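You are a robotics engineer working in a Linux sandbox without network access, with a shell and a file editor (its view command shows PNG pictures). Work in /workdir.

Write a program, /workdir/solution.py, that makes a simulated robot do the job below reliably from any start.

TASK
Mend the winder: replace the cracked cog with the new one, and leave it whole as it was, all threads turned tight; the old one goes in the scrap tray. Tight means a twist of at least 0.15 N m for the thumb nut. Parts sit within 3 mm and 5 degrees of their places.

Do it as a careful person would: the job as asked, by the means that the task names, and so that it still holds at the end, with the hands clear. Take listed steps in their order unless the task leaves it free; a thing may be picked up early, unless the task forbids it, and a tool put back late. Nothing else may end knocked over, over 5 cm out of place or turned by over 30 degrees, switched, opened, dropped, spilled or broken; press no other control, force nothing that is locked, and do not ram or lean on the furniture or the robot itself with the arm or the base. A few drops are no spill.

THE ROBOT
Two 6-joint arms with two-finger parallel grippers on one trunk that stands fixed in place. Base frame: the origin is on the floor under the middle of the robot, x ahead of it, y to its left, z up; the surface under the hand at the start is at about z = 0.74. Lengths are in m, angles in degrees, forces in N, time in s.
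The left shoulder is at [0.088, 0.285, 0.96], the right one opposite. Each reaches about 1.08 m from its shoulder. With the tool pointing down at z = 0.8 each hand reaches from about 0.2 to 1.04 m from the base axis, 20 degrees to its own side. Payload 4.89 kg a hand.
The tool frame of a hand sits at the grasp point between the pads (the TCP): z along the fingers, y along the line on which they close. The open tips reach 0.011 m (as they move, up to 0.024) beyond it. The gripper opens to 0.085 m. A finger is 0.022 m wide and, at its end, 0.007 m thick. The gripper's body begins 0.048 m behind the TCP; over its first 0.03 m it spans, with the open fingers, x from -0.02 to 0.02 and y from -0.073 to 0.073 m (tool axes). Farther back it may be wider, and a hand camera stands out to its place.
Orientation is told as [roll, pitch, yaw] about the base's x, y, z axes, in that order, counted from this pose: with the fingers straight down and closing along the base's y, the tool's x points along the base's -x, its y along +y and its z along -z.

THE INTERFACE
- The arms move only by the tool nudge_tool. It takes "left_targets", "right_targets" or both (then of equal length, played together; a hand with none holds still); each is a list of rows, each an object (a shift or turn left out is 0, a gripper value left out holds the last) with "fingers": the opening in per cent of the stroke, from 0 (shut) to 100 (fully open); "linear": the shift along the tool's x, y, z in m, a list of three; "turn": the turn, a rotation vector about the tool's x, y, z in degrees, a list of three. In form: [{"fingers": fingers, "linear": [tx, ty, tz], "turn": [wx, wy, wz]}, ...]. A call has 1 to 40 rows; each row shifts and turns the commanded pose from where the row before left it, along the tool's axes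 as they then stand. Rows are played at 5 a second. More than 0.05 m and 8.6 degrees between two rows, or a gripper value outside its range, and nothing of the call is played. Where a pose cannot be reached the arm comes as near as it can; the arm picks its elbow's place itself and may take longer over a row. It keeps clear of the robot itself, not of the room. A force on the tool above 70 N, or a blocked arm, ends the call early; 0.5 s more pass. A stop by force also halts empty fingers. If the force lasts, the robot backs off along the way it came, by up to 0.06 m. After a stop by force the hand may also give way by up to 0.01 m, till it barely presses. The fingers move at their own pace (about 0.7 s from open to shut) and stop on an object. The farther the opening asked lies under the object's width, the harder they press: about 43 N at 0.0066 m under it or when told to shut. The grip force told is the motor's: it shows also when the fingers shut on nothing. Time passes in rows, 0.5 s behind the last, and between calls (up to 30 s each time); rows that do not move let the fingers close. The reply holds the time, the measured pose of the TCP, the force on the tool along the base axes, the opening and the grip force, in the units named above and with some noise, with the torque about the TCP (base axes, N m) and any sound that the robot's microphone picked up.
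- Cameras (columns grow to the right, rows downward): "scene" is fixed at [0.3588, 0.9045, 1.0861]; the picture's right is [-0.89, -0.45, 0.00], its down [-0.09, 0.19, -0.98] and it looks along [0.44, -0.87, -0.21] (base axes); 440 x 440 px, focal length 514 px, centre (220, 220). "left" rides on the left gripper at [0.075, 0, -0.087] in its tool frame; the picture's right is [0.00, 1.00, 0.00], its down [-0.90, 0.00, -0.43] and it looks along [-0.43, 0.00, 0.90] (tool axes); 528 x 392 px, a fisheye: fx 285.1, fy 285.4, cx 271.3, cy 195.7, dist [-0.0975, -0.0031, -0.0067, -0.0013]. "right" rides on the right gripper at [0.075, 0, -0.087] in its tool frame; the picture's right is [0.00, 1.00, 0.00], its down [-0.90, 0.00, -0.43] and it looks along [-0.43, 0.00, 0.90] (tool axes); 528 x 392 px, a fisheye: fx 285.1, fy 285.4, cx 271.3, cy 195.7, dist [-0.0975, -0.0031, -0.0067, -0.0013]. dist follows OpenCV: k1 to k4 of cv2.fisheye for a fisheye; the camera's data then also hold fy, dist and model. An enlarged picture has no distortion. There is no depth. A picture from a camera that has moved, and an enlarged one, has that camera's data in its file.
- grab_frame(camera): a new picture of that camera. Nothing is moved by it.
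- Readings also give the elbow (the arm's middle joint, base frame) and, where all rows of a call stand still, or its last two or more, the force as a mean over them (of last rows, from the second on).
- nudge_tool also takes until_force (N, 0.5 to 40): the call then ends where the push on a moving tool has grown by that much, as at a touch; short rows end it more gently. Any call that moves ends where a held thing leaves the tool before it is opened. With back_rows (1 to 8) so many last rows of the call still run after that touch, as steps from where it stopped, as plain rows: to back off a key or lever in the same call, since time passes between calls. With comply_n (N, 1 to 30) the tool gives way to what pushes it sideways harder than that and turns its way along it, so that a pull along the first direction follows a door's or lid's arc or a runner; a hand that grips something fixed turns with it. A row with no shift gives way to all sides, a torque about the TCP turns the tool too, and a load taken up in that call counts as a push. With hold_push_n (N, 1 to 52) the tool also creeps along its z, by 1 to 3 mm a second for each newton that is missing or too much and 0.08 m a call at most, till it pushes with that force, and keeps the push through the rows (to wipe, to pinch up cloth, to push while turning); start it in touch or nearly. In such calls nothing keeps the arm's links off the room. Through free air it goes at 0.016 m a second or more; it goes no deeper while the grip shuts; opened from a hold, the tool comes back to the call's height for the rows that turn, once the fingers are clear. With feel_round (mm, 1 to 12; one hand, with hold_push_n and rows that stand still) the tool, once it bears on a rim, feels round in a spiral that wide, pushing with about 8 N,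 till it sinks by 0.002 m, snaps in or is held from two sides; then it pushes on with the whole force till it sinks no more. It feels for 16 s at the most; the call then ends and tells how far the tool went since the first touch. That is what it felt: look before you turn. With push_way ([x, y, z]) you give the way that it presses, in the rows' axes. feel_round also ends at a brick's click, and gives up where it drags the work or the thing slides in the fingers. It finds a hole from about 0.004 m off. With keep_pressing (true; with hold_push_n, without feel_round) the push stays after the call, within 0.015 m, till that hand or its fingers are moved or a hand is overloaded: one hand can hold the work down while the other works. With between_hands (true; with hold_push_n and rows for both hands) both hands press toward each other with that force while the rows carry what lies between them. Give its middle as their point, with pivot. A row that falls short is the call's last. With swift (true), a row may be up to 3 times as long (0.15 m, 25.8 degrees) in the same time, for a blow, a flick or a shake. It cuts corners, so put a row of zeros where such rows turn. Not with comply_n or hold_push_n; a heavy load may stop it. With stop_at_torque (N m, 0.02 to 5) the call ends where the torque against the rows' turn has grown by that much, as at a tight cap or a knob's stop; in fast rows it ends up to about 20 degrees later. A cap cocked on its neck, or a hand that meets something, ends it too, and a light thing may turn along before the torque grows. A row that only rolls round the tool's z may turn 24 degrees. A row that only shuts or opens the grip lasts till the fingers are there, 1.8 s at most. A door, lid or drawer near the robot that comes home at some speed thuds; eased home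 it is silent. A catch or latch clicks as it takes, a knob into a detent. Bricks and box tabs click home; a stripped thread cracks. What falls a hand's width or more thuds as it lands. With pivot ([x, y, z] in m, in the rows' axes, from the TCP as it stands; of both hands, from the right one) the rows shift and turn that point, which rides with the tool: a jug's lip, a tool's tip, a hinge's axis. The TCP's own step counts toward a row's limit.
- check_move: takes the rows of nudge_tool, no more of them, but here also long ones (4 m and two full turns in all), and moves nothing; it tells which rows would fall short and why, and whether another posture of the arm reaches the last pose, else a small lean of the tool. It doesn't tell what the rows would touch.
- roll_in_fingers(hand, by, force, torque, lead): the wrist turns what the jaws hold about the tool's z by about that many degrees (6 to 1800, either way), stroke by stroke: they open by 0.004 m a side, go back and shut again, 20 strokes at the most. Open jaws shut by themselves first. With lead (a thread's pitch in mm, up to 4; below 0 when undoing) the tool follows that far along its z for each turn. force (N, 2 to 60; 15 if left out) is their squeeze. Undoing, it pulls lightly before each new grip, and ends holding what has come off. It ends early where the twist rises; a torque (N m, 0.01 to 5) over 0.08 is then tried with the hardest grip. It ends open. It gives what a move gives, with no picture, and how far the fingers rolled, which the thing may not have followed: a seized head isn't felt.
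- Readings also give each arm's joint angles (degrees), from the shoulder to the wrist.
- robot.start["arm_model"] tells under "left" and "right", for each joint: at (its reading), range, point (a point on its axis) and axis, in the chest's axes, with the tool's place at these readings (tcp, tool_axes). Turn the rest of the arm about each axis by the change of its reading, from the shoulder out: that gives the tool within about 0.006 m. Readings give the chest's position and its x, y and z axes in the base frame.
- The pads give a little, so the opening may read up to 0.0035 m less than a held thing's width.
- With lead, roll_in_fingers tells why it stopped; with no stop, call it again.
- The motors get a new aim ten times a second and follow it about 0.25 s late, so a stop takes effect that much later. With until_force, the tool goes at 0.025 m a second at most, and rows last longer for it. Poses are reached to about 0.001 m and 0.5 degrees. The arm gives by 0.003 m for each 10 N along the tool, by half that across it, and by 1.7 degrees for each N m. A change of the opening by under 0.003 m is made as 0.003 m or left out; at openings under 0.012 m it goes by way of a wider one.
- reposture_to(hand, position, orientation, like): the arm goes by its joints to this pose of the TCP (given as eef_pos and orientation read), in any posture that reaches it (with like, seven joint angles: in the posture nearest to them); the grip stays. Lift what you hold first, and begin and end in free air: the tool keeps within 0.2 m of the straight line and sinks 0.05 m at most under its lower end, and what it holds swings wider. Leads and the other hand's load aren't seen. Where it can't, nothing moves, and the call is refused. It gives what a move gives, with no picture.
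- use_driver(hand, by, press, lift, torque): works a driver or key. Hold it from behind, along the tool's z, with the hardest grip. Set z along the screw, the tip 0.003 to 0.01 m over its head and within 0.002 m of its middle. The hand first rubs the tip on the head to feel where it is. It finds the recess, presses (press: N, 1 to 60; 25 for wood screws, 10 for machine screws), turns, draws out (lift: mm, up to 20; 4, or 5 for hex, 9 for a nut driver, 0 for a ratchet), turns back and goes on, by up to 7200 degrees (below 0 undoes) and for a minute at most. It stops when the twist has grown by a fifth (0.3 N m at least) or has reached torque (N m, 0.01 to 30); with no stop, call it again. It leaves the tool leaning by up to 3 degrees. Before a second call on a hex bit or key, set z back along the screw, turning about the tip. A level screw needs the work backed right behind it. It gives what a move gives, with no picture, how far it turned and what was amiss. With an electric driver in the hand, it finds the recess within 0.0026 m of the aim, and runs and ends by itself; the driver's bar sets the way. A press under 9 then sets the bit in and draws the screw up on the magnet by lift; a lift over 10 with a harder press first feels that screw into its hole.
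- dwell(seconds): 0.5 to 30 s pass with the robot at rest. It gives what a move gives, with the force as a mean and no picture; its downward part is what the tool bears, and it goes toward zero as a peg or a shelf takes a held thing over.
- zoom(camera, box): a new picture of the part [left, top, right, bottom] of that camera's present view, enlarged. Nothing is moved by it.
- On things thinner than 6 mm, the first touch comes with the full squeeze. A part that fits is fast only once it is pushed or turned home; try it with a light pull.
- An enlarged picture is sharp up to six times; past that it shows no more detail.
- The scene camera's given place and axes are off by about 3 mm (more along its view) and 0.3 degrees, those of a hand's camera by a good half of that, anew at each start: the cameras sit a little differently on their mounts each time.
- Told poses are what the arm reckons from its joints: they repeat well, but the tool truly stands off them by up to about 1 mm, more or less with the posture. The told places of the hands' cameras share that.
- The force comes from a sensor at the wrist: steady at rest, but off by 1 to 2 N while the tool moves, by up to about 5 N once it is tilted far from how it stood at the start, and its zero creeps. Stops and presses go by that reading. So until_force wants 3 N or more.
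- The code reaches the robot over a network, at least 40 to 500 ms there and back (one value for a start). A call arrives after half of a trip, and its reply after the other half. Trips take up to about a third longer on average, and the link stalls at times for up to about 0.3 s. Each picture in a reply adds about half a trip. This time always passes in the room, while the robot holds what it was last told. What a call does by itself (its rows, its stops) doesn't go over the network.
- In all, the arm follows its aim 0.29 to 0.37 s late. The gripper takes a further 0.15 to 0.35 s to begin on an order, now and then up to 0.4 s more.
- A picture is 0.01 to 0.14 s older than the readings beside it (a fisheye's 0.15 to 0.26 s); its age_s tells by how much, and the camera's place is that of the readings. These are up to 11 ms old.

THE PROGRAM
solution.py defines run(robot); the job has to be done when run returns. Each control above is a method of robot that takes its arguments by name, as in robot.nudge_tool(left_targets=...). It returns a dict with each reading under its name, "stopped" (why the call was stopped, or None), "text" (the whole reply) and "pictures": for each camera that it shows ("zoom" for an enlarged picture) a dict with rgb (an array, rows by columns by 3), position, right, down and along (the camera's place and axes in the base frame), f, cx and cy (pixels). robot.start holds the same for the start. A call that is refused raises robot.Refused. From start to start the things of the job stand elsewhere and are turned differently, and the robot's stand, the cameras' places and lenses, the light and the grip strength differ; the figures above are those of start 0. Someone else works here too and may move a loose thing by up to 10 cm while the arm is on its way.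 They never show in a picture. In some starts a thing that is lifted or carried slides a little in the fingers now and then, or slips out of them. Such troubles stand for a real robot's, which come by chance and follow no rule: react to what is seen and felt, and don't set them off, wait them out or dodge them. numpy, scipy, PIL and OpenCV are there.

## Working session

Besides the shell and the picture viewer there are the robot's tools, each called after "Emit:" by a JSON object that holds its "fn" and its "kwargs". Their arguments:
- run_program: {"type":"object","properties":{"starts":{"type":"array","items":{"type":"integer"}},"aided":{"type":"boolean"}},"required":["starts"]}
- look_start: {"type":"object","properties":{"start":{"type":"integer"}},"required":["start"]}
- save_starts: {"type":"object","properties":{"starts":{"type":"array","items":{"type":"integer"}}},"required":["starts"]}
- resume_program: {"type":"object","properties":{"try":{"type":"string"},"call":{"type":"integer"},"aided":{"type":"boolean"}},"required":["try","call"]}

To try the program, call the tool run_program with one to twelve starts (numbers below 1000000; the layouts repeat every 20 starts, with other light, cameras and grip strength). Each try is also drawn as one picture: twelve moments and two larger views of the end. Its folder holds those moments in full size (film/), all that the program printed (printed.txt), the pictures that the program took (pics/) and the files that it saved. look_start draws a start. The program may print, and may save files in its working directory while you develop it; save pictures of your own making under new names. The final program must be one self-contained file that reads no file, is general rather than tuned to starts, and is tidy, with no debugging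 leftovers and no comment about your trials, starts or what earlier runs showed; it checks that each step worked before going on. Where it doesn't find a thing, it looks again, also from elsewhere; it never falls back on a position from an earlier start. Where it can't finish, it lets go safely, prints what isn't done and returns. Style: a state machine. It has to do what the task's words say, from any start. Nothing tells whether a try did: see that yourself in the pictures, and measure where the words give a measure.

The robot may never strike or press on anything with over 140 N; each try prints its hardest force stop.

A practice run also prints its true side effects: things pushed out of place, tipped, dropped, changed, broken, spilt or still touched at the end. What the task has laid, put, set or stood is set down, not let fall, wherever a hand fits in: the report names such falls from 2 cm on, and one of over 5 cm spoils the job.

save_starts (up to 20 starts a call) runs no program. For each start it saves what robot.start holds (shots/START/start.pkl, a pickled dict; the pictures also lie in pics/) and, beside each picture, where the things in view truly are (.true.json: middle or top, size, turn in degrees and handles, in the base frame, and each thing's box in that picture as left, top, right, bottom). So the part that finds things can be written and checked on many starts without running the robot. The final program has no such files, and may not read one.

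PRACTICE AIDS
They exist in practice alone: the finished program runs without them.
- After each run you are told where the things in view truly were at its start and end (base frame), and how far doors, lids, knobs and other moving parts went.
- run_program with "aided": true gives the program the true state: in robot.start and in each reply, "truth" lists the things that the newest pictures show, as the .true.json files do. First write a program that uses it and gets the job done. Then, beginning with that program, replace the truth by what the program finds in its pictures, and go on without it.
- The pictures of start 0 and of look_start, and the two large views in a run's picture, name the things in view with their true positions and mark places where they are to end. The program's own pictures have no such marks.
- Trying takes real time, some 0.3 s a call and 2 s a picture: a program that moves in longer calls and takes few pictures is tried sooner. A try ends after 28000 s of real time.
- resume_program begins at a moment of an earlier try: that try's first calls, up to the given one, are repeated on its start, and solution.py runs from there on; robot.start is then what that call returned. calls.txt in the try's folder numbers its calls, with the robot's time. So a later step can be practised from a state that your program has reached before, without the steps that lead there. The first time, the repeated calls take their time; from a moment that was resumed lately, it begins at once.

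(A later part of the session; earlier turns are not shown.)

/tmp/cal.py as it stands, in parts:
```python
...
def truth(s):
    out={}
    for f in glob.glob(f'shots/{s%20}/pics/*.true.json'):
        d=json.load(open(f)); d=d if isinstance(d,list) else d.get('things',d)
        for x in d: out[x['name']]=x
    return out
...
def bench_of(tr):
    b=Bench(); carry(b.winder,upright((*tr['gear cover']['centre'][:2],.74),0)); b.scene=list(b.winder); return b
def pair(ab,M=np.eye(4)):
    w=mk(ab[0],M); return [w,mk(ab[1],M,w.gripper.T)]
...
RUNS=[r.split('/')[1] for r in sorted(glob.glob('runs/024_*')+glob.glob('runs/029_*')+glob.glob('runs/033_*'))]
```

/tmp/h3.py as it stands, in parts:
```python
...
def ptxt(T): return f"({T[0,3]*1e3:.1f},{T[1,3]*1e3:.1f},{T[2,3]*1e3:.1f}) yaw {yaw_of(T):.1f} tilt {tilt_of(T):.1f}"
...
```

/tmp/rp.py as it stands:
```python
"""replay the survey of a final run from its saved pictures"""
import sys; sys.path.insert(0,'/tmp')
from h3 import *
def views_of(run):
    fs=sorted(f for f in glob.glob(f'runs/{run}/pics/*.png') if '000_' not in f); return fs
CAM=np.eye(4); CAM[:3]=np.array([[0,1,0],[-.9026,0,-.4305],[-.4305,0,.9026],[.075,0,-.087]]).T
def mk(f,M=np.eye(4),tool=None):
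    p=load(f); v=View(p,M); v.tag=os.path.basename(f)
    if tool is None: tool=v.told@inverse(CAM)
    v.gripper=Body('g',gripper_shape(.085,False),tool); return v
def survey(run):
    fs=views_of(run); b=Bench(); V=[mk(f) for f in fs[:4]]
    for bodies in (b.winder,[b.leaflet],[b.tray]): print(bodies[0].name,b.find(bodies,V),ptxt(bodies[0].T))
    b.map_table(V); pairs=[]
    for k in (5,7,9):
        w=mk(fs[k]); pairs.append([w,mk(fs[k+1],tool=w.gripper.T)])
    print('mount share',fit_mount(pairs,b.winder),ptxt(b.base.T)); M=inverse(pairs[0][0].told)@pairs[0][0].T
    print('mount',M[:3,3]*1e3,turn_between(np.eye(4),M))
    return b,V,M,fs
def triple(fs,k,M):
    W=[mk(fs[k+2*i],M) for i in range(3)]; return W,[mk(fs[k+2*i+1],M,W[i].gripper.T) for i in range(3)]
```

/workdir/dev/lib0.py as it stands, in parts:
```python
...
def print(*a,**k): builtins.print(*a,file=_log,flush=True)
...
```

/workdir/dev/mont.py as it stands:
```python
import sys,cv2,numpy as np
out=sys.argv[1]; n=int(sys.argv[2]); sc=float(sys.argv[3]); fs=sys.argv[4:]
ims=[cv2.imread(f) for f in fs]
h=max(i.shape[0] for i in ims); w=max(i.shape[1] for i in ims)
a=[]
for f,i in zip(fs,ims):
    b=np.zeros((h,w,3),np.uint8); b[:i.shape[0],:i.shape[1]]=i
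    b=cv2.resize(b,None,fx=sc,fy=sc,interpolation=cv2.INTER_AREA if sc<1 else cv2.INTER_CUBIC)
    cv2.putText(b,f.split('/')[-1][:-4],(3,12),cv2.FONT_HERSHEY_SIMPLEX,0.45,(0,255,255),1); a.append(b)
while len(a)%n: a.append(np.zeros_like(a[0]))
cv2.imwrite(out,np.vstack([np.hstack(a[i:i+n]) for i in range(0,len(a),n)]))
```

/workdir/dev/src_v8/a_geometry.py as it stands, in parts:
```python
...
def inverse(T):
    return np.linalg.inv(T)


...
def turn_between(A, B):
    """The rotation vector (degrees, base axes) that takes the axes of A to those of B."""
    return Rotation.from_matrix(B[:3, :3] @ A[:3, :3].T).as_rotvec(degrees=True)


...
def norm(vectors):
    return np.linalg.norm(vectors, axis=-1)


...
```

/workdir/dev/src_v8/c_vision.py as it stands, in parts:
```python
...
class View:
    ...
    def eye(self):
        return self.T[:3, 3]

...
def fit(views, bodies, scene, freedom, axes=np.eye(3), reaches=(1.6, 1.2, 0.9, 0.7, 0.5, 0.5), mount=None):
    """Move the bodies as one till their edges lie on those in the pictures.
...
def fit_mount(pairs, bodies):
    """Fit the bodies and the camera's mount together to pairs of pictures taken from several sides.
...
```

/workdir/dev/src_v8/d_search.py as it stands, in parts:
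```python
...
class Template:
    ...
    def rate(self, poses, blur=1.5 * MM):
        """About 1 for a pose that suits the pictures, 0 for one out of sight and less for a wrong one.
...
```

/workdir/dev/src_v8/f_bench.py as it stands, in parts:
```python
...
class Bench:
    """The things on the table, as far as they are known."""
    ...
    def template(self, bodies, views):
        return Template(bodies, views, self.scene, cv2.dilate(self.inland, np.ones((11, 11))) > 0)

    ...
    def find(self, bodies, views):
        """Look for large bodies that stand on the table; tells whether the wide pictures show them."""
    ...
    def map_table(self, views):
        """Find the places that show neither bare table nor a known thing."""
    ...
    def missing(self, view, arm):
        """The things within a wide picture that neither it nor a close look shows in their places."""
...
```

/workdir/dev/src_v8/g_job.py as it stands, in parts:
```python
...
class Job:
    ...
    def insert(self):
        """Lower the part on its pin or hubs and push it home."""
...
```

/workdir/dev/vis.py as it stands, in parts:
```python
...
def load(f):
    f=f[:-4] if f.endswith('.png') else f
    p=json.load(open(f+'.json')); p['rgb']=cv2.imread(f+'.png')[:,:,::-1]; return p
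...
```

Emit:
{"fn": "run_program", "kwargs": {"starts": [68,69,70,71,72,73,74,75,76,77,78,79]}}

```text
start 68: the program ran to its end; ended at 1093 s after 518 calls; force stops 0; side effects: none; picture: runs/036_start68/film.png
truly, at the start (base frame, m): large gear middle [0.7, 0.19, 0.785], turned -90.0 degrees; cog middle [0.584, 0.103, 0.761], turned 145.0 degrees; gear cover middle [0.7, 0.16, 0.78], turned -90.0 degrees; yarn core middle [0.7, 0.112, 0.841], turned -90.0 degrees; thumb nut middle [0.7, 0.267, 0.79], turned -90.0 degrees; thumb nut middle [0.7, 0.054, 0.79], turned -90.0 degrees; crank middle [0.7, 0.207, 0.819], turned -90.0 degrees; cracked cog middle [0.7, 0.112, 0.785], turned -90.0 degrees; scrap top [0.61, -0.097, 0.744], turned -64.0 degrees; scrap tray middle [0.61, -0.097, 0.752], turned -64.0 degrees; winder base middle [0.703, 0.143, 0.811], turned -90.0 degrees
truly, at the end (base frame, m): large gear middle [0.7, 0.19, 0.785], turned -90.0 degrees; cog middle [0.7, 0.111, 0.785], turned 149.0 degrees; gear cover middle [0.7, 0.16, 0.78], turned -90.0 degrees; yarn core middle [0.699, 0.112, 0.841], turned -90.0 degrees; thumb nut middle [0.7, 0.267, 0.79], turned 42.0 degrees; thumb nut middle [0.699, 0.054, 0.79], turned 58.0 degrees; crank middle [0.7, 0.207, 0.819], turned -90.0 degrees; cracked cog middle [0.61, -0.098, 0.765], turned -75.0 degrees; scrap top [0.61, -0.097, 0.744], turned -64.0 degrees
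The right nut is tightened to 0.24 N m.
The left nut is tightened to 0.21 N m.
The winder is mended and the old cog is in the scrap tray.

start 69: the program ran to its end; ended at 1432 s after 578 calls; force stops 0; side effects: none; picture: runs/036_start69/film.png
truly, at the start (base frame, m): large gear middle [0.8, 0.14, 0.785], turned -90.0 degrees; cog middle [0.813, -0.104, 0.761], turned 122.0 degrees; gear cover middle [0.8, 0.11, 0.78], turned -90.0 degrees; yarn core middle [0.8, 0.062, 0.841], turned -90.0 degrees; thumb nut middle [0.8, 0.217, 0.79], turned -90.0 degrees; thumb nut middle [0.8, 0.004, 0.79], turned -90.0 degrees; crank middle [0.8, 0.157, 0.819], turned -90.0 degrees; cracked cog middle [0.8, 0.062, 0.785], turned -90.0 degrees; scrap top [0.752, -0.245, 0.744], turned -92.0 degrees; winder base middle [0.803, 0.093, 0.811], turned -90.0 degrees; scrap tray middle [0.752, -0.245, 0.752], turned -92.0 degrees
truly, at the end (base frame, m): large gear middle [0.799, 0.14, 0.785], turned -90.0 degrees; cog middle [0.799, 0.061, 0.785], turned 120.0 degrees; gear cover middle [0.8, 0.11, 0.78], turned -90.0 degrees; yarn core middle [0.799, 0.061, 0.841], turned -90.0 degrees; thumb nut middle [0.799, 0.216, 0.79], turned 59.0 degrees; thumb nut middle [0.798, 0.003, 0.79], turned 55.0 degrees; crank middle [0.8, 0.157, 0.819], turned -92.0 degrees; cracked cog middle [0.751, -0.245, 0.765], turned -89.0 degrees; scrap top [0.752, -0.245, 0.744], turned -92.0 degrees
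The crank slipped out of the fingers.
Looking for the crank again.
The right nut is tightened to 0.24 N m.
The left nut is tightened to 0.24 N m.
The winder is mended and the old cog is in the scrap tray.

start 70: the program ran to its end; ended at 1042 s after 496 calls; force stops 0; side effects: none; picture: runs/036_start70/film.png
truly, at the start (base frame, m): large gear middle [0.65, 0.24, 0.785], turned -90.0 degrees; cog middle [0.561, -0.034, 0.761], turned -178.0 degrees; gear cover middle [0.65, 0.21, 0.78], turned -90.0 degrees; yarn core middle [0.65, 0.162, 0.841], turned -90.0 degrees; thumb nut middle [0.65, 0.317, 0.79], turned -90.0 degrees; thumb nut middle [0.65, 0.104, 0.79], turned -90.0 degrees; crank middle [0.65, 0.257, 0.819], turned -90.0 degrees; scrap top [0.731, -0.074, 0.744], turned 122.0 degrees; scrap tray middle [0.731, -0.074, 0.752], turned 122.0 degrees; winder base middle [0.653, 0.193, 0.811], turned -90.0 degrees
truly, at the end (base frame, m): large gear middle [0.65, 0.24, 0.785], turned -90.0 degrees; gear cover middle [0.65, 0.21, 0.78], turned -90.0 degrees; yarn core middle [0.649, 0.162, 0.841], turned -89.0 degrees; thumb nut middle [0.65, 0.317, 0.79], turned 59.0 degrees; thumb nut middle [0.649, 0.104, 0.79], turned 58.0 degrees; crank middle [0.65, 0.257, 0.819], turned -90.0 degrees; cracked cog middle [0.732, -0.077, 0.765], turned -76.0 degrees; scrap top [0.731, -0.074, 0.744], turned 122.0 degrees
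Looking for the winder again.
The right nut is tightened to 0.24 N m.
The left nut is tightened to 0.24 N m.
The winder is mended and the old cog is in the scrap tray.

start 71: the program ran to its end; ended at 1069 s after 507 calls; force stops 0; side effects: none; picture: runs/036_start71/film.png
truly, at the start (base frame, m): large gear middle [0.75, 0.14, 0.785], turned -90.0 degrees; cog middle [0.63, -0.111, 0.761], turned 146.0 degrees; gear cover middle [0.75, 0.111, 0.78], turned -90.0 degrees; yarn core middle [0.75, 0.062, 0.841], turned -90.0 degrees; thumb nut middle [0.75, 0.217, 0.79], turned -90.0 degrees; thumb nut middle [0.75, 0.004, 0.79], turned -90.0 degrees; crank middle [0.75, 0.158, 0.819], turned -90.0 degrees; cracked cog middle [0.75, 0.062, 0.785], turned -90.0 degrees; scrap top [0.8, -0.162, 0.744], turned 179.0 degrees; winder base middle [0.753, 0.093, 0.811], turned -90.0 degrees; scrap tray middle [0.8, -0.162, 0.752], turned 179.0 degrees
truly, at the end (base frame, m): large gear middle [0.749, 0.14, 0.785], turned -90.0 degrees; cog middle [0.749, 0.062, 0.785], turned 151.0 degrees; gear cover middle [0.75, 0.111, 0.78], turned -90.0 degrees; yarn core middle [0.75, 0.062, 0.841], turned -90.0 degrees; thumb nut middle [0.749, 0.217, 0.79], turned 60.0 degrees; thumb nut middle [0.749, 0.004, 0.79], turned 54.0 degrees; crank middle [0.749, 0.158, 0.819], turned -91.0 degrees; cracked cog middle [0.798, -0.161, 0.765], turned -90.0 degrees; scrap top [0.8, -0.162, 0.744], turned 179.0 degrees
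The right nut is tightened to 0.24 N m.
The left nut is tightened to 0.24 N m.
The winder is mended and the old cog is in the scrap tray.

start 72: the program ran to its end; ended at 1170 s after 509 calls; force stops 0; side effects: none; picture: runs/036_start72/film.png
truly, at the start (base frame, m): large gear middle [0.75, 0.14, 0.785], turned -90.0 degrees; cog middle [0.641, -0.177, 0.761], turned -18.0 degrees; gear cover middle [0.75, 0.11, 0.78], turned -90.0 degrees; yarn core middle [0.75, 0.062, 0.841], turned -90.0 degrees; thumb nut middle [0.75, 0.217, 0.79], turned -90.0 degrees; thumb nut middle [0.75, 0.004, 0.79], turned -90.0 degrees; crank middle [0.75, 0.157, 0.819], turned -90.0 degrees; cracked cog middle [0.75, 0.062, 0.785], turned -90.0 degrees; scrap top [0.747, -0.18, 0.744], turned 1.0 degrees; scrap tray middle [0.747, -0.18, 0.752], turned 1.0 degrees; winder base middle [0.753, 0.093, 0.811], turned -90.0 degrees
truly, at the end (base frame, m): large gear middle [0.749, 0.14, 0.785], turned -90.0 degrees; cog middle [0.749, 0.061, 0.785], turned -16.0 degrees; gear cover middle [0.75, 0.11, 0.78], turned -90.0 degrees; yarn core middle [0.75, 0.062, 0.841], turned -90.0 degrees; thumb nut middle [0.75, 0.217, 0.79], turned 55.0 degrees; thumb nut middle [0.749, 0.004, 0.79], turned 59.0 degrees; crank middle [0.749, 0.157, 0.819], turned -90.0 degrees; cracked cog middle [0.747, -0.181, 0.765], turned -119.0 degrees; scrap top [0.747, -0.18, 0.744], turned 1.0 degrees
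Looking for the tray again.
The right nut is tightened to 0.24 N m.
The left nut is tightened to 0.24 N m.
The winder is mended and the old cog is in the scrap tray.

start 73: the program ran to its end; ended at 1175 s after 487 calls; force stops 0; side effects: none; picture: runs/036_start73/film.png
truly, at the start (base frame, m): large gear middle [0.65, 0.14, 0.785], turned -90.0 degrees; cog middle [0.678, -0.156, 0.761], turned 171.0 degrees; gear cover middle [0.65, 0.11, 0.78], turned -90.0 degrees; yarn core middle [0.65, 0.062, 0.841], turned -90.0 degrees; thumb nut middle [0.65, 0.217, 0.79], turned -90.0 degrees; thumb nut middle [0.65, 0.004, 0.79], turned -90.0 degrees; crank middle [0.65, 0.157, 0.819], turned -90.0 degrees; cracked cog middle [0.65, 0.062, 0.785], turned -90.0 degrees; scrap top [0.554, -0.209, 0.744], turned -41.0 degrees; scrap tray middle [0.554, -0.209, 0.752], turned -41.0 degrees; winder base middle [0.653, 0.093, 0.811], turned -90.0 degrees; leaflet middle [0.89, 0.109, 0.873], turned -76.0 degrees
truly, at the end (base frame, m): large gear middle [0.649, 0.14, 0.785], turned -90.0 degrees; cog middle [0.649, 0.061, 0.785], turned 164.0 degrees; gear cover middle [0.649, 0.111, 0.78], turned -90.0 degrees; yarn core middle [0.649, 0.062, 0.841], turned -90.0 degrees; thumb nut middle [0.65, 0.217, 0.79], turned 61.0 degrees; thumb nut middle [0.648, 0.004, 0.79], turned 53.0 degrees; crank middle [0.65, 0.157, 0.819], turned -92.0 degrees; cracked cog middle [0.555, -0.208, 0.765], turned -90.0 degrees; scrap top [0.554, -0.209, 0.744], turned -41.0 degrees
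The right nut is tightened to 0.24 N m.
The left nut is tightened to 0.24 N m.
The winder is mended and the old cog is in the scrap tray.

start 74: the program ran to its end; ended at 1288 s after 506 calls; force stops 0; side effects: none; picture: runs/036_start74/film.png
truly, at the start (base frame, m): large gear middle [0.75, 0.29, 0.785], turned -90.0 degrees; cog middle [0.689, -0.098, 0.761], turned 41.0 degrees; gear cover middle [0.75, 0.26, 0.78], turned -90.0 degrees; yarn core middle [0.75, 0.212, 0.841], turned -90.0 degrees; thumb nut middle [0.75, 0.367, 0.79], turned -90.0 degrees; thumb nut middle [0.75, 0.154, 0.79], turned -90.0 degrees; crank middle [0.75, 0.307, 0.819], turned -90.0 degrees; cracked cog middle [0.75, 0.212, 0.785], turned -90.0 degrees; scrap top [0.91, -0.114, 0.744], turned -78.0 degrees; winder base middle [0.753, 0.243, 0.811], turned -90.0 degrees; scrap tray middle [0.91, -0.114, 0.752], turned -78.0 degrees
truly, at the end (base frame, m): large gear middle [0.749, 0.29, 0.785], turned -90.0 degrees; cog middle [0.75, 0.211, 0.785], turned 44.0 degrees; gear cover middle [0.75, 0.26, 0.78], turned -90.0 degrees; yarn core middle [0.749, 0.211, 0.841], turned -90.0 degrees; thumb nut middle [0.749, 0.367, 0.79], turned 62.0 degrees; thumb nut middle [0.75, 0.154, 0.79], turned 60.0 degrees; crank middle [0.75, 0.307, 0.819], turned -92.0 degrees; cracked cog middle [0.909, -0.113, 0.765], turned -88.0 degrees; scrap top [0.91, -0.114, 0.744], turned -78.0 degrees
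The right nut is tightened to 0.24 N m.
The left nut is tightened to 0.24 N m.
The winder is mended and the old cog is in the scrap tray.

start 75: the program ran to its end; ended at 1217 s after 505 calls; force stops 0; side effects: none; picture: runs/036_start75/film.png
truly, at the start (base frame, m): large gear middle [0.65, 0.09, 0.785], turned -90.0 degrees; cog middle [0.628, -0.148, 0.761], turned -66.0 degrees; gear cover middle [0.65, 0.06, 0.78], turned -90.0 degrees; yarn core middle [0.65, 0.012, 0.841], turned -90.0 degrees; thumb nut middle [0.65, 0.167, 0.79], turned -90.0 degrees; thumb nut middle [0.65, -0.046, 0.79], turned -90.0 degrees; crank middle [0.65, 0.107, 0.819], turned -90.0 degrees; cracked cog middle [0.65, 0.012, 0.785], turned -90.0 degrees; scrap top [0.739, -0.323, 0.744], turned -96.0 degrees; winder base middle [0.653, 0.043, 0.811], turned -90.0 degrees; scrap tray middle [0.739, -0.323, 0.752], turned -96.0 degrees; leaflet middle [0.909, -0.015, 0.873], turned -82.0 degrees
truly, at the end (base frame, m): large gear middle [0.649, 0.09, 0.785], turned -90.0 degrees; cog middle [0.649, 0.011, 0.785], turned -61.0 degrees; gear cover middle [0.649, 0.06, 0.78], turned -90.0 degrees; yarn core middle [0.649, 0.011, 0.841], turned -90.0 degrees; thumb nut middle [0.65, 0.167, 0.79], turned 59.0 degrees; thumb nut middle [0.649, -0.046, 0.79], turned 55.0 degrees; crank middle [0.65, 0.107, 0.819], turned -91.0 degrees; cracked cog middle [0.737, -0.324, 0.765], turned -91.0 degrees; scrap top [0.739, -0.323, 0.744], turned -96.0 degrees
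The right nut is tightened to 0.24 N m.
The left nut is tightened to 0.24 N m.
The winder is mended and the old cog is in the scrap tray.

start 76: the program ran to its end; ended at 1153 s after 501 calls; force stops 0; side effects: none; picture: runs/036_start76/film.png
truly, at the start (base frame, m): large gear middle [0.65, 0.14, 0.785], turned -90.0 degrees; cog middle [0.497, -0.062, 0.761], turned -28.0 degrees; gear cover middle [0.65, 0.11, 0.78], turned -90.0 degrees; yarn core middle [0.65, 0.062, 0.841], turned -90.0 degrees; thumb nut middle [0.65, 0.217, 0.79], turned -90.0 degrees; thumb nut middle [0.65, 0.004, 0.79], turned -90.0 degrees; crank middle [0.65, 0.157, 0.819], turned -90.0 degrees; cracked cog middle [0.65, 0.062, 0.785], turned -90.0 degrees; scrap top [0.614, -0.145, 0.744], turned -15.0 degrees; scrap tray middle [0.614, -0.145, 0.752], turned -15.0 degrees; winder base middle [0.653, 0.093, 0.811], turned -90.0 degrees
truly, at the end (base frame, m): large gear middle [0.649, 0.14, 0.785], turned -90.0 degrees; cog middle [0.649, 0.062, 0.785], turned -31.0 degrees; gear cover middle [0.649, 0.111, 0.78], turned -90.0 degrees; yarn core middle [0.649, 0.062, 0.841], turned -90.0 degrees; thumb nut middle [0.649, 0.217, 0.79], turned 57.0 degrees; thumb nut middle [0.649, 0.004, 0.79], turned 34.0 degrees; crank middle [0.65, 0.157, 0.819], turned -91.0 degrees; cracked cog middle [0.614, -0.144, 0.765], turned -86.0 degrees; scrap top [0.614, -0.145, 0.744], turned -15.0 degrees
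Looking for the cover again.
The right nut is tightened to 0.24 N m.
The left nut is tightened to 0.24 N m.
The winder is mended and the old cog is in the scrap tray.

start 77: the program ran to its end; ended at 1181 s after 554 calls; force stops 0; side effects: none; picture: runs/036_start77/film.png
truly, at the start (base frame, m): large gear middle [0.7, 0.29, 0.785], turned -90.0 degrees; cog middle [0.759, -0.008, 0.761], turned 104.0 degrees; gear cover middle [0.7, 0.261, 0.78], turned -90.0 degrees; yarn core middle [0.7, 0.212, 0.841], turned -90.0 degrees; thumb nut middle [0.7, 0.367, 0.79], turned -90.0 degrees; thumb nut middle [0.7, 0.154, 0.79], turned -90.0 degrees; crank middle [0.7, 0.308, 0.819], turned -90.0 degrees; cracked cog middle [0.7, 0.212, 0.785], turned -90.0 degrees; scrap top [0.648, 0.009, 0.744], turned 77.0 degrees; scrap tray middle [0.648, 0.009, 0.752], turned 77.0 degrees; winder base middle [0.703, 0.243, 0.811], turned -90.0 degrees
truly, at the end (base frame, m): large gear middle [0.699, 0.29, 0.785], turned -90.0 degrees; cog middle [0.699, 0.212, 0.785], turned 104.0 degrees; gear cover middle [0.699, 0.261, 0.78], turned -91.0 degrees; yarn core middle [0.699, 0.212, 0.841], turned -90.0 degrees; thumb nut middle [0.7, 0.367, 0.79], turned 59.0 degrees; thumb nut middle [0.698, 0.154, 0.79], turned 69.0 degrees; crank middle [0.699, 0.308, 0.819], turned -91.0 degrees; cracked cog middle [0.647, 0.009, 0.765], turned -91.0 degrees; scrap top [0.648, 0.009, 0.744], turned 77.0 degrees
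The right nut slipped out of the fingers.
Looking for the right nut again.
The cover slipped out of the fingers.
Looking for the cover again.
The right nut is tightened to 0.24 N m.
The left nut is tightened to 0.24 N m.
The winder is mended and the old cog is in the scrap tray.

start 78: the program ran to its end; ended at 1207 s after 518 calls; force stops 0; side effects: none; picture: runs/036_start78/film.png
truly, at the start (base frame, m): large gear middle [0.7, 0.14, 0.785], turned -90.0 degrees; cog middle [0.72, -0.113, 0.761], turned -129.0 degrees; gear cover middle [0.7, 0.11, 0.78], turned -90.0 degrees; yarn core middle [0.7, 0.062, 0.841], turned -90.0 degrees; thumb nut middle [0.7, 0.217, 0.79], turned -90.0 degrees; thumb nut middle [0.7, 0.004, 0.79], turned -90.0 degrees; crank middle [0.7, 0.157, 0.819], turned -90.0 degrees; cracked cog middle [0.7, 0.062, 0.785], turned -90.0 degrees; scrap top [0.641, -0.23, 0.744], turned -78.0 degrees; scrap tray middle [0.641, -0.23, 0.752], turned -78.0 degrees; winder base middle [0.703, 0.093, 0.811], turned -90.0 degrees; leaflet middle [1.02, 0.021, 0.873], turned -75.0 degrees
truly, at the end (base frame, m): large gear middle [0.7, 0.139, 0.785], turned -90.0 degrees; cog middle [0.699, 0.062, 0.785], turned -135.0 degrees; gear cover middle [0.7, 0.111, 0.78], turned -90.0 degrees; yarn core middle [0.699, 0.061, 0.841], turned -90.0 degrees; thumb nut middle [0.7, 0.217, 0.79], turned 62.0 degrees; thumb nut middle [0.699, 0.004, 0.79], turned -117.0 degrees; crank middle [0.7, 0.157, 0.819], turned -90.0 degrees; cracked cog middle [0.641, -0.23, 0.765], turned -90.0 degrees; scrap top [0.641, -0.23, 0.744], turned -78.0 degrees
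The right nut slipped out of the fingers.
Looking for the right nut again.
The right nut is tightened to 0.24 N m.
The left nut is tightened to 0.24 N m.
The winder is mended and the old cog is in the scrap tray.

start 79: the program ran to its end; ended at 1029 s after 481 calls; force stops 0; side effects: none; picture: runs/036_start79/film.png
truly, at the start (base frame, m): large gear middle [0.65, 0.29, 0.785], turned -90.0 degrees; cog middle [0.527, 0.119, 0.761], turned -41.0 degrees; gear cover middle [0.65, 0.26, 0.78], turned -90.0 degrees; yarn core middle [0.65, 0.212, 0.841], turned -90.0 degrees; thumb nut middle [0.65, 0.367, 0.79], turned -90.0 degrees; thumb nut middle [0.65, 0.154, 0.79], turned -90.0 degrees; crank middle [0.65, 0.307, 0.819], turned -90.0 degrees; cracked cog middle [0.65, 0.212, 0.785], turned -90.0 degrees; scrap top [0.639, -0.103, 0.744], turned 164.0 degrees; scrap tray middle [0.639, -0.103, 0.752], turned 164.0 degrees; winder base middle [0.653, 0.243, 0.811], turned -90.0 degrees
truly, at the end (base frame, m): large gear middle [0.649, 0.29, 0.785], turned -90.0 degrees; cog middle [0.648, 0.212, 0.785], turned -46.0 degrees; gear cover middle [0.648, 0.261, 0.78], turned -90.0 degrees; yarn core middle [0.648, 0.211, 0.841], turned -90.0 degrees; thumb nut middle [0.649, 0.367, 0.79], turned 56.0 degrees; thumb nut middle [0.648, 0.154, 0.79], turned 56.0 degrees; crank middle [0.649, 0.307, 0.819], turned -91.0 degrees; cracked cog middle [0.639, -0.103, 0.765], turned -91.0 degrees; scrap top [0.639, -0.103, 0.744], turned 164.0 degrees
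The right nut is tightened to 0.24 N m.
The left nut is tightened to 0.24 N m.
The winder is mended and the old cog is in the scrap tray.
```

```bash
cd /workdir && cat dev/seq.py; python3 - <<'E'
import json,glob,os
for s in (70,72):
    fs=sorted(glob.glob(f'runs/036_start{s}/pics/*.json'))
    print(s,' '.join(os.path.basename(f)[:3]+('z' if 'zoom' in f else '(%.2f,%.2f,%.2f)'%tuple(json.load(open(f))['position'])) for f in fs[3:]))
E
```

```text
import sys,numpy as np
L=[l.split() for l in open(f'runs/{sys.argv[1]}/calls.txt')]
t=np.array([0]+[float(l[1]) for l in L]); d=np.diff(t); a,b=int(sys.argv[2]),int(sys.argv[3]); n=0; out=[]
for x,l in zip(d,L):
    pic=l[3] in('grab_frame','zoom'); n+=pic
    if a<=int(l[0])<=b: out.append((f'{l[3][0].upper()}{l[0]}' if pic else f'{x:.1f}'))
print(' '.join(out))
70 006(0.55,0.20,1.14) 009(0.55,-0.05,1.14) 011(0.64,-0.02,1.14) 014(0.69,0.25,1.14) 017(0.57,0.21,1.05) 018z 020(0.65,0.27,1.10) 023(0.58,0.19,1.10) 025(0.65,0.12,1.10) 028(0.54,0.20,1.10) 030(0.54,-0.05,1.10) 033(0.66,-0.03,1.10) 035(0.69,0.25,1.10) 038(0.54,0.03,1.02) 039z 041(0.65,0.24,1.02) 042z 045(0.59,0.21,1.03) 046z 048(0.65,0.24,1.02) 049z 052(0.54,0.39,1.02) 053z 056(0.56,0.08,1.05) 057z 059(0.44,-0.04,1.05) 060z 063(0.56,-0.15,1.05) 064z 067(0.65,0.33,1.05) 069z 070(0.65,0.32,0.97) 082z 088z 090(0.58,0.16,1.05) 093z 094(0.58,0.16,1.02) 105z 111z 113(0.65,0.39,1.05) 114z 117z 118(0.65,0.39,0.92) 162z 167z 169(0.65,0.18,1.05) 172z 173(0.65,0.18,0.92) 212z 217z 219(0.65,0.29,1.05) 222z 223(0.65,0.29,0.91) 230z 236z 238(0.58,0.16,1.05) 240z 241(0.58,0.16,0.93) 252(0.65,-0.08,0.91) 253z 258z 260(0.49,-0.04,1.05) 261z 263z 273(0.60,0.16,0.94) 274z 282(0.58,0.16,0.93) 283z 285(0.65,0.57,1.05) 288z 295(0.65,0.29,0.93) 296z 307(0.65,0.28,0.91) 308z 310(0.53,0.00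,1.05) 312z 320(0.65,0.04,0.92) 321z 389(0.58,0.12,0.92) 390z 392(0.50,0.25,1.05) 394z 402(0.65,0.26,0.92) 403z 469(0.58,0.33,0.92) 470z 473(0.44,0.16,1.05) 475z 485(0.60,0.16,0.97) 486z 496(0.57,0.16,1.02) 497z 499(0.53,0.33,1.05) 500z 502z 516(0.65,0.31,0.93) 517z 529(0.65,0.31,0.97) 530z 532(0.66,-0.08,1.05) 534(0.58,0.16,1.05) 535(0.58,0.16,1.05) 536z 539(0.65,0.33,1.05) 540z 541(0.65,0.33,1.05) 542z
72 007(0.55,0.20,1.14) 009(0.55,-0.05,1.14) 012(0.64,-0.02,1.14) 014(0.69,0.25,1.14) 017(0.67,0.11,1.05) 019(0.64,-0.07,1.02) 020z 023(0.75,0.14,1.03) 024z 026(0.69,0.11,1.03) 028z 030(0.75,0.15,1.02) 031z 034(0.64,0.29,1.02) 035z 038(0.64,-0.06,1.05) 039z 041(0.52,-0.18,1.05) 042z 045(0.62,-0.27,1.05) 046z 049(0.75,0.23,1.05) 051z 052(0.75,0.21,0.97) 069z 075z 077(0.68,0.06,1.05) 079z 081(0.68,0.06,1.02) 091z 096z 099(0.75,0.29,1.05) 101z 102(0.75,0.29,0.92) 151z 156z 158(0.75,0.08,1.05) 159z 162(0.68,-0.04,1.10) 164(0.60,-0.12,1.10) 166(0.68,-0.19,1.10) 169z 170(0.75,0.08,0.92) 215z 220z 222(0.75,0.18,1.05) 224z 225(0.75,0.19,0.91) 233z 238z 241(0.67,0.06,1.05) 243z 244(0.67,0.06,0.93) 251z 257z 261(0.53,-0.10,1.05) 262z 264z 275(0.67,-0.18,0.91) 276z 281z 286(0.57,-0.18,1.05) 288z 295(0.70,0.06,0.94) 296z 304(0.67,0.06,0.93) 305z 307(0.75,0.47,1.05) 309z 321(0.75,0.18,0.93) 322z 329(0.75,0.19,0.91) 330z 332(0.63,-0.11,1.05) 335z 342(0.75,-0.06,0.92) 343z 408(0.68,0.02,0.92) 409z 411(0.63,0.17,1.05) 413z 420(0.75,0.16,0.92) 421z 491(0.68,0.23,0.92) 492z 494(0.54,0.05,1.05) 496z 509(0.70,0.06,0.97) 510z 518(0.68,0.06,1.02) 519z 521(0.63,0.23,1.05) 523z 530(0.75,0.21,0.93) 531z 546(0.75,0.22,0.97) 547z 550(0.60,-0.12,1.05) 551z 553(0.67,0.06,1.05) 554(0.67,0.06,1.05) 555z 557(0.75,0.23,1.05) 558(0.75,0.23,1.05) 559z
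```

```bash
cd /workdir && P=runs/036_start70/pics; Q=runs/036_start72/pics; python3 dev/mont.py /tmp/m.png 4 0.72 $P/006_left.png $P/009_left.png $P/011_left.png $P/014_left.png $P/017_left.png $P/018_zoom.png $P/020_left.png $P/023_left.png $Q/158_left.png $Q/159_zoom.png $Q/162_left.png $Q/164_left.png
cat > /tmp/k26.py <<'E'
import sys; sys.path.insert(0,'/tmp')
from rp import *
import h3
run='036_start70'; fs=views_of(run); b=Bench(); V=[mk(f) for f in fs[:4]]
def spy(views,bodies,*a,**k):
    r=fit(views,bodies,*a,**k); print('   fit',bodies[0].name,len(views),round(r,2),ptxt(bodies[0].T)); return r
h3.fit=spy
for bodies in (b.winder,[b.leaflet],[b.tray]): print(bodies[0].name,b.find(bodies,V),ptxt(bodies[0].T))
b.map_table(V)
w=mk(fs[4]); z=mk(fs[5],tool=w.gripper.T)
class A:
    def close_up(s,body): return z
print(b.missing(w,A()))
print(b.find(b.winder,[mk(f) for f in fs[6:9]]),ptxt(b.base.T))
print(b.find(b.winder,[mk(f) for f in fs[9:13]]),ptxt(b.base.T))
E
python3 /tmp/k26.py
```

```text
   fit winder 4 0.51 (645.9,209.1,740.0) yaw 0.2 tilt 0.0
   fit winder 4 0.14 (1015.6,36.2,740.0) yaw -123.3 tilt 0.0
winder True (645.9,209.1,740.0) yaw 0.2 tilt 0.0
   fit leaflet 4 0.73 (865.8,75.9,744.0) yaw 10.0 tilt 60.0
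   fit leaflet 4 0.54 (870.6,49.7,744.0) yaw 10.0 tilt 60.0
leaflet True (865.8,75.9,744.0) yaw 10.0 tilt 60.0
   fit tray 4 0.42 (727.7,-77.4,740.0) yaw 32.3 tilt 0.0
   fit tray 4 0.23 (695.7,-540.0,740.0) yaw -8.8 tilt 0.0
   fit tray 4 0.24 (656.2,-534.9,740.0) yaw 71.6 tilt 0.0
tray True (727.7,-77.4,740.0) yaw 32.3 tilt 0.0
   fit winder 1 0.38 (646.5,208.9,740.0) yaw 0.1 tilt 0.0
   fit winder 1 0.4 (647.5,208.1,740.0) yaw 0.0 tilt 0.0
   fit tray 1 0.44 (728.8,-78.7,740.0) yaw 32.8 tilt 0.0
[[<h3.Body object at 0x7f5bc7d2cc20>, <h3.Body object at 0x7f5bd93e8690>, <h3.Part object at 0x7f5bc7d2cd70>, <h3.Part object at 0x7f5bc7cded50>, <h3.Part object at 0x7f5bc7cdee90>, <h3.Part object at 0x7f5bd93eeb10>, <h3.Part object at 0x7f5bd93ef6f0>, <h3.Part object at 0x7f5bddf8ad50>]]
   fit winder 3 0.3 (649.7,208.9,740.0) yaw 0.2 tilt 0.0
False (645.9,209.1,740.0) yaw 0.2 tilt 0.0
   fit winder 4 0.45 (646.0,209.2,740.0) yaw 0.2 tilt 0.0
True (646.0,209.2,740.0) yaw 0.2 tilt 0.0
```

View /tmp/m.png

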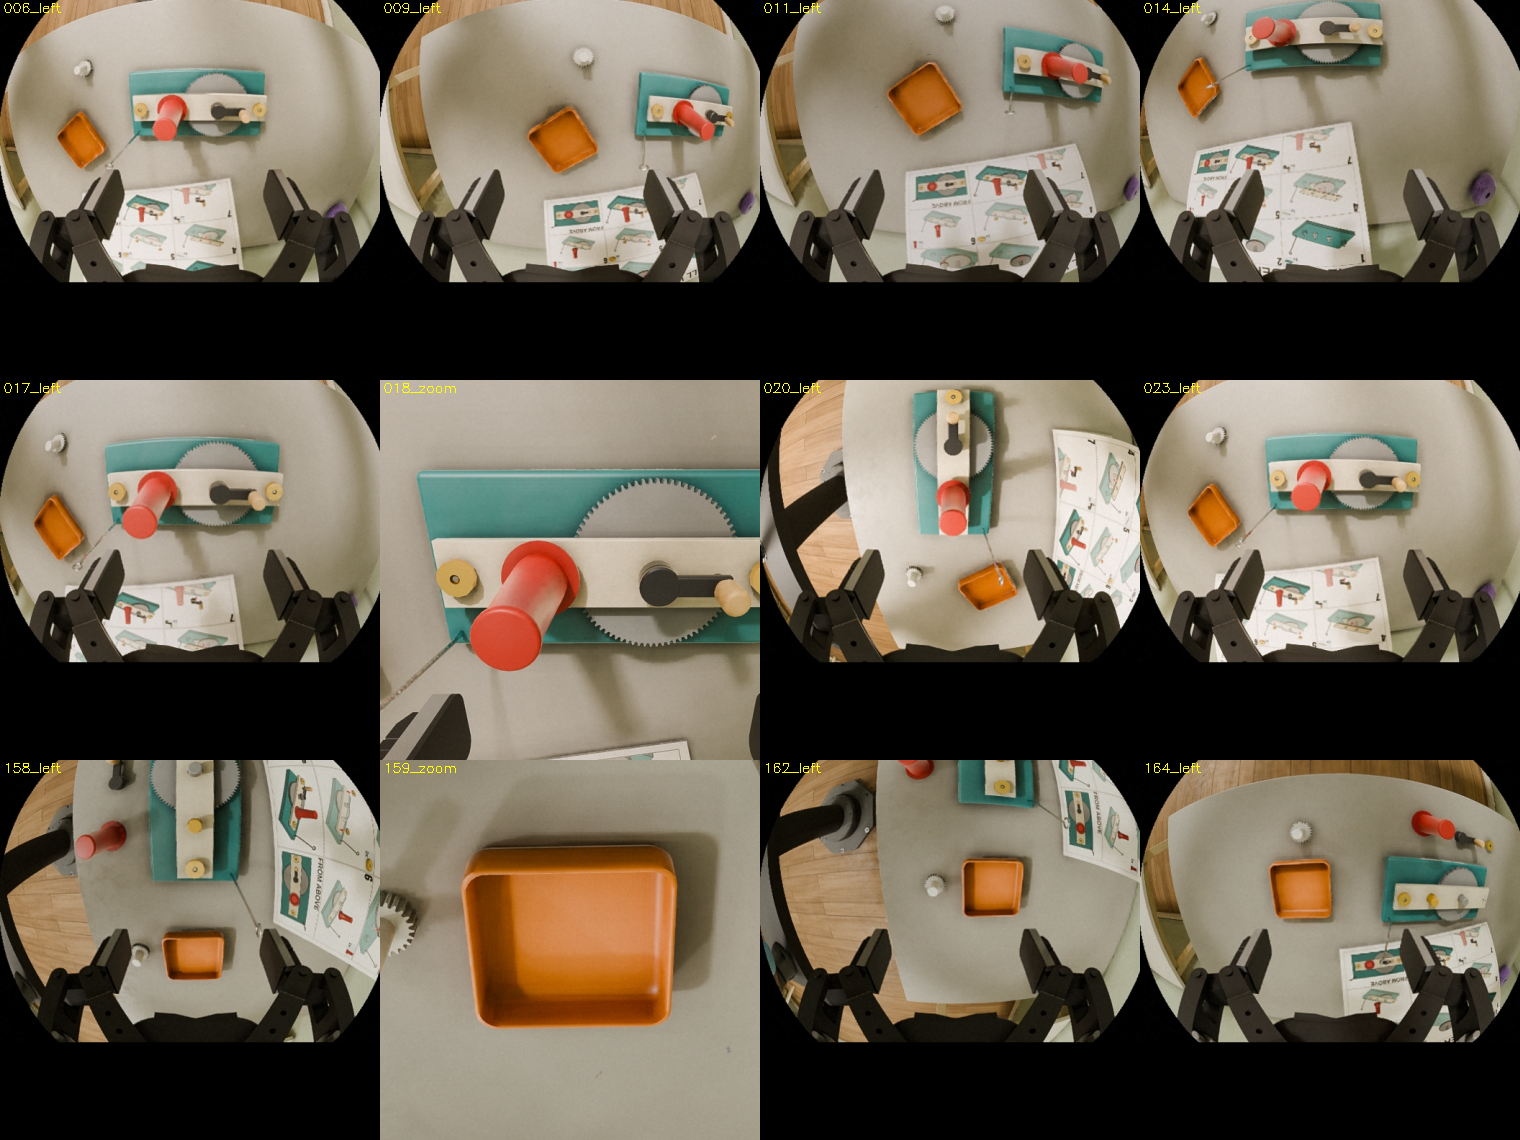

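```bash
cd /workdir && cat >> /tmp/cal.py <<'E'
def data5(run):
    """runs with five calibration views"""
    s=int(run.split('start')[1]); tr=truth(s); fs=views_of(run)[:45]; J={f:json.load(open(f[:-4]+'.json')) for f in fs}
    prs=[(fs[i-1],fs[i]) for i in range(1,len(fs)) if 'zoom' in fs[i] and 'left' in fs[i-1]]
    k=next(i for i,(a,_) in enumerate(prs) if abs(J[a]['right'][0])>.9)
    return tr,[f for f in fs if 'left' in f][:4],prs[k-1:k+4]
RUNS5=[r.split('/')[1] for r in sorted(glob.glob('runs/034_*')+glob.glob('runs/036_*'))]
def mount5(run):
    tr,scan,cal=data5(run); b=bench_of(tr); pairs=[pair(ab) for ab in cal]; sh=fit_mount(pairs,b.winder)
    return b,tr,inverse(pairs[1][0].told)@pairs[1][0].T,sh
E
cat > /tmp/k27.py <<'E'
import sys; sys.path.insert(0,'/tmp')
from cal import *
from multiprocessing import Pool
import h3
def one(run):
    s=int(run.split('start')[1]); tr=truth(s); V=[mk(f) for f in views_of(run)[:4]]; b=Bench(); txt=run
    for bodies in (b.winder,[b.leaflet],[b.tray]):
        rec=[]; t=b.template(bodies,V)
        def spy(views,bs,*a,**k):
            r=fit(views,bs,*a,**k); rec.append((r,r+t.rate(bs[0].T[None])[0],bs[0].position)); return r
        h3.fit=spy; ok=b.find(bodies,V); h3.fit=fit0
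        good=[r[:2] for r in rec if norm(r[2]-bodies[0].position)<.015]; bad=[r[:2] for r in rec if norm(r[2]-bodies[0].position)>.06]
        txt+=f' {bodies[0].name} {ok} {np.max(good,0) if good else None} x{np.max(bad,0) if bad else None}'
    if run in RUNS5: _,_,M,sh=mount5(run); txt+=f' mount {sh:.2f} {M[:3,3]*1e3} {turn_between(np.eye(4),M)}'
    return txt
fit0=fit
with Pool(2) as P:
    for t in P.imap(one,RUNS5[10:]+RUNS): print(t,flush=True)
E
timeout 575 python3 /tmp/k27.py
```

```text
036_start68 winder True [0.65 1.43] xNone leaflet True [0.94 1.27] xNone tray True [0.47 1.52] x[0.43 0.55] mount 0.75 [1.8  0.07 0.04] [-0.13 -0.11 -0.05]
036_start69 winder True [0.55 1.34] xNone leaflet True [0.95 1.13] xNone tray True [0.56 1.49] x[0.31 0.57] mount 0.79 [ 0.63 -0.2  -2.27] [-0.11 -0.17 -0.04]
036_start70 winder True [0.51 1.19] x[0.14 0.17] leaflet True [0.73 1.06] xNone tray True [0.42 1.54] x[0.24 0.36] mount 0.78 [1.57 0.36 7.55] [-0.21 -0.17  0.08]
036_start71 winder True [0.64 1.5 ] xNone leaflet True [0.95 1.14] x[0.19 0.3 ] tray True [0.53 1.29] x[0.43 0.69] mount 0.78 [-1.25  0.71  2.03] [-0.33 -0.22 -0.02]
036_start72 winder True [0.54 1.36] xNone leaflet True [0.89 1.27] xNone tray True [0.49 1.52] x[0.35 0.56] mount 0.79 [ 0.01 -0.46 -3.15] [-0.19 -0.11 -0.11]
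036_start73 winder True [0.6  1.45] xNone leaflet True [0.92 1.38] xNone tray True [0.58 1.35] x[0.45 0.54] mount 0.72 [-0.22  0.14  1.61] [-0.12 -0.16  0.11]
036_start74 winder True [0.43 1.14] xNone leaflet True [0.86 1.23] x[0.46 0.7 ] tray True [0.47 1.27] x[0.33 0.57] mount 0.74 [ 0.66 -0.34 -4.63] [ 0.05 -0.03  0.08]
036_start75 winder True [0.53 1.34] xNone leaflet True [0.97 1.35] xNone tray True [0.49 1.25] x[0.65 0.66] mount 0.70 [ 1.44  0.27 -1.44] [-0.15 -0.06 -0.03]
036_start76 winder True [0.66 1.53] x[0.18 0.14] leaflet True [0.9  1.23] xNone tray True [0.55 1.57] x[0.56 0.64] mount 0.78 [ 1.11 -0.05  1.8 ] [ 0.05 -0.16 -0.03]
036_start77 winder True [0.62 1.43] x[0.17 0.22] leaflet True [0.94 1.32] xNone tray True [0.4  1.57] x[0.32 0.54] mount 0.75 [ 0.84  0.47 -1.43] [-0.15 -0.24  0.  ]
036_start78 winder True [0.47 1.28] x[0.16 0.21] leaflet True [0.81 1.1 ] xNone tray True [0.45 1.29] x[0.49 0.57] mount 0.66 [-0.51  1.5  -0.96] [-0.2  -0.02 -0.01]
036_start79 winder True [0.62 1.48] xNone leaflet True [0.98 1.44] xNone tray True [0.46 1.52] x[0.24 0.41] mount 0.73 [ 0.61  0.16 -0.99] [-0.04 -0.22  0.02]
024_start32 winder True [0.64 1.54] x[0.16 0.19] leaflet True [0.97 1.37] xNone tray True [0.58 1.72] x[0.36 0.59]
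024_start33 winder True [0.6 1.5] xNone leaflet True [0.98 1.5 ] xNone tray True [0.57 1.37] x[0.31 0.44]
024_start34 winder True [0.56 1.33] xNone leaflet True [0.88 1.27] xNone tray True [0.55 1.35] x[0.34 0.62]
024_start35 winder True [0.66 1.58] xNone leaflet True [0.98 1.41] xNone tray True [0.59 1.46] x[0.7  0.71]
024_start36 winder True [0.53 1.4 ] x[0.18 0.17] leaflet True [0.85 1.18] xNone tray True [0.48 1.46] x[0.56 0.65]
024_start37 winder True [0.48 1.27] x[0.15 0.18] leaflet True [0.76 1.12] xNone tray True [0.35 1.49] x[0.43 0.6 ]
024_start38 winder True [0.68 1.57] x[0.18 0.21] leaflet True [0.92 1.25] xNone tray True [0.56 1.44] x[0.35 0.42]
024_start39 winder True [0.59 1.37] xNone leaflet True [0.82 1.23] xNone tray True [0.53 1.58] x[0.34 0.29]
024_start40 winder True [0.62 1.43] xNone leaflet True [0.75 1.16] xNone tray True [0.45 1.57] x[0.3  0.42]
024_start41 winder True [0.73 1.58] xNone leaflet True [0.96 1.45] xNone tray True [0.55 1.69] x[0.37 0.46]
024_start42 winder True [0.67 1.46] xNone leaflet True [0.94 1.35] xNone tray True [0.52 1.28] xNone
024_start43 winder True [0.56 1.36] xNone leaflet True [0.91 1.09] xNone tray True [0.55 1.54] x[0.4  0.62]
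029_start44 winder True [0.54 1.43] x[0.16 0.22] leaflet True [0.97 1.25] x[0.59 0.81] tray True [0.54 1.47] x[0.39 0.7 ]
029_start45 winder True [0.63 1.39] xNone leaflet True [0.98 1.46] xNone tray True [0.39 1.45] x[0.35 0.37]
029_start46 winder True [0.57 1.38] xNone leaflet True [0.93 1.37] xNone tray True [0.49 1.3 ] x[0.66 0.72]
029_start47 winder True [0.6  1.47] x[0.15 0.2 ] leaflet True [0.98 1.36] xNone tray True [0.58 1.4 ] x[0.44 0.62]
029_start48 winder True [0.65 1.49] x[0.18 0.24] leaflet True [0.85 1.23] xNone tray True [0.54 1.64] x[0.36 0.53]
029_start49 winder True [0.56 1.37] xNone leaflet True [0.94 1.12] xNone tray True [0.59 1.5 ] x[0.33 0.73]
029_start50 winder True [0.62 1.41] x[0.14 0.15] leaflet True [0.87 1.26] xNone tray True [0.51 1.65] x[0.32 0.34]
029_start51 winder True [0.58 1.47] xNone leaflet True [0.93 1.13] x[0.15 0.27] tray True [0.53 1.55] x[0.53 0.52]
029_start52 winder True [0.55 1.34] xNone leaflet True [0.93 1.27] xNone tray True [0.49 1.53] x[0.37 0.58]
029_start53 winder True [0.71 1.63] xNone leaflet True [0.75 1.25] x[0.5 0.8] tray True [0.55 1.39] x[0.5  0.51]
029_start54 winder True [0.49 1.25] xNone leaflet True [0.88 1.25] x[0.51 0.76] tray True [0.55 1.26] x[0.29 0.6 ]
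029_start55 winder True [0.71 1.59] xNone leaflet True [0.96 1.4 ] xNone tray True [0.61 1.48] x[0.69 0.7 ]
033_start56 winder True [0.7  1.59] x[0.2  0.24] leaflet True [0.88 1.26] xNone tray True [0.52 1.45] x[0.57 0.65]
033_start57 winder True [0.54 1.33] x[0.2  0.25] leaflet True [0.92 1.3 ] xNone tray True [0.37 1.54] x[0.3  0.52]
033_start58 winder True [0.51 1.38] x[0.17 0.2 ] leaflet True [0.86 1.17] xNone tray True [0.53 1.44] x[0.47 0.6 ]
033_start59 winder True [0.5  1.24] xNone leaflet True [0.81 1.2 ] xNone tray True [0.44 1.45] x[0.34 0.36]
033_start60 winder True [0.59 1.37] xNone leaflet True [0.96 1.36] xNone tray True [0.37 1.4 ] x[0.38 0.5 ]
033_start61 winder True [0.65 1.5 ] xNone leaflet True [0.84 1.28] xNone tray True [0.49 1.64] x[0.35 0.4 ]
```

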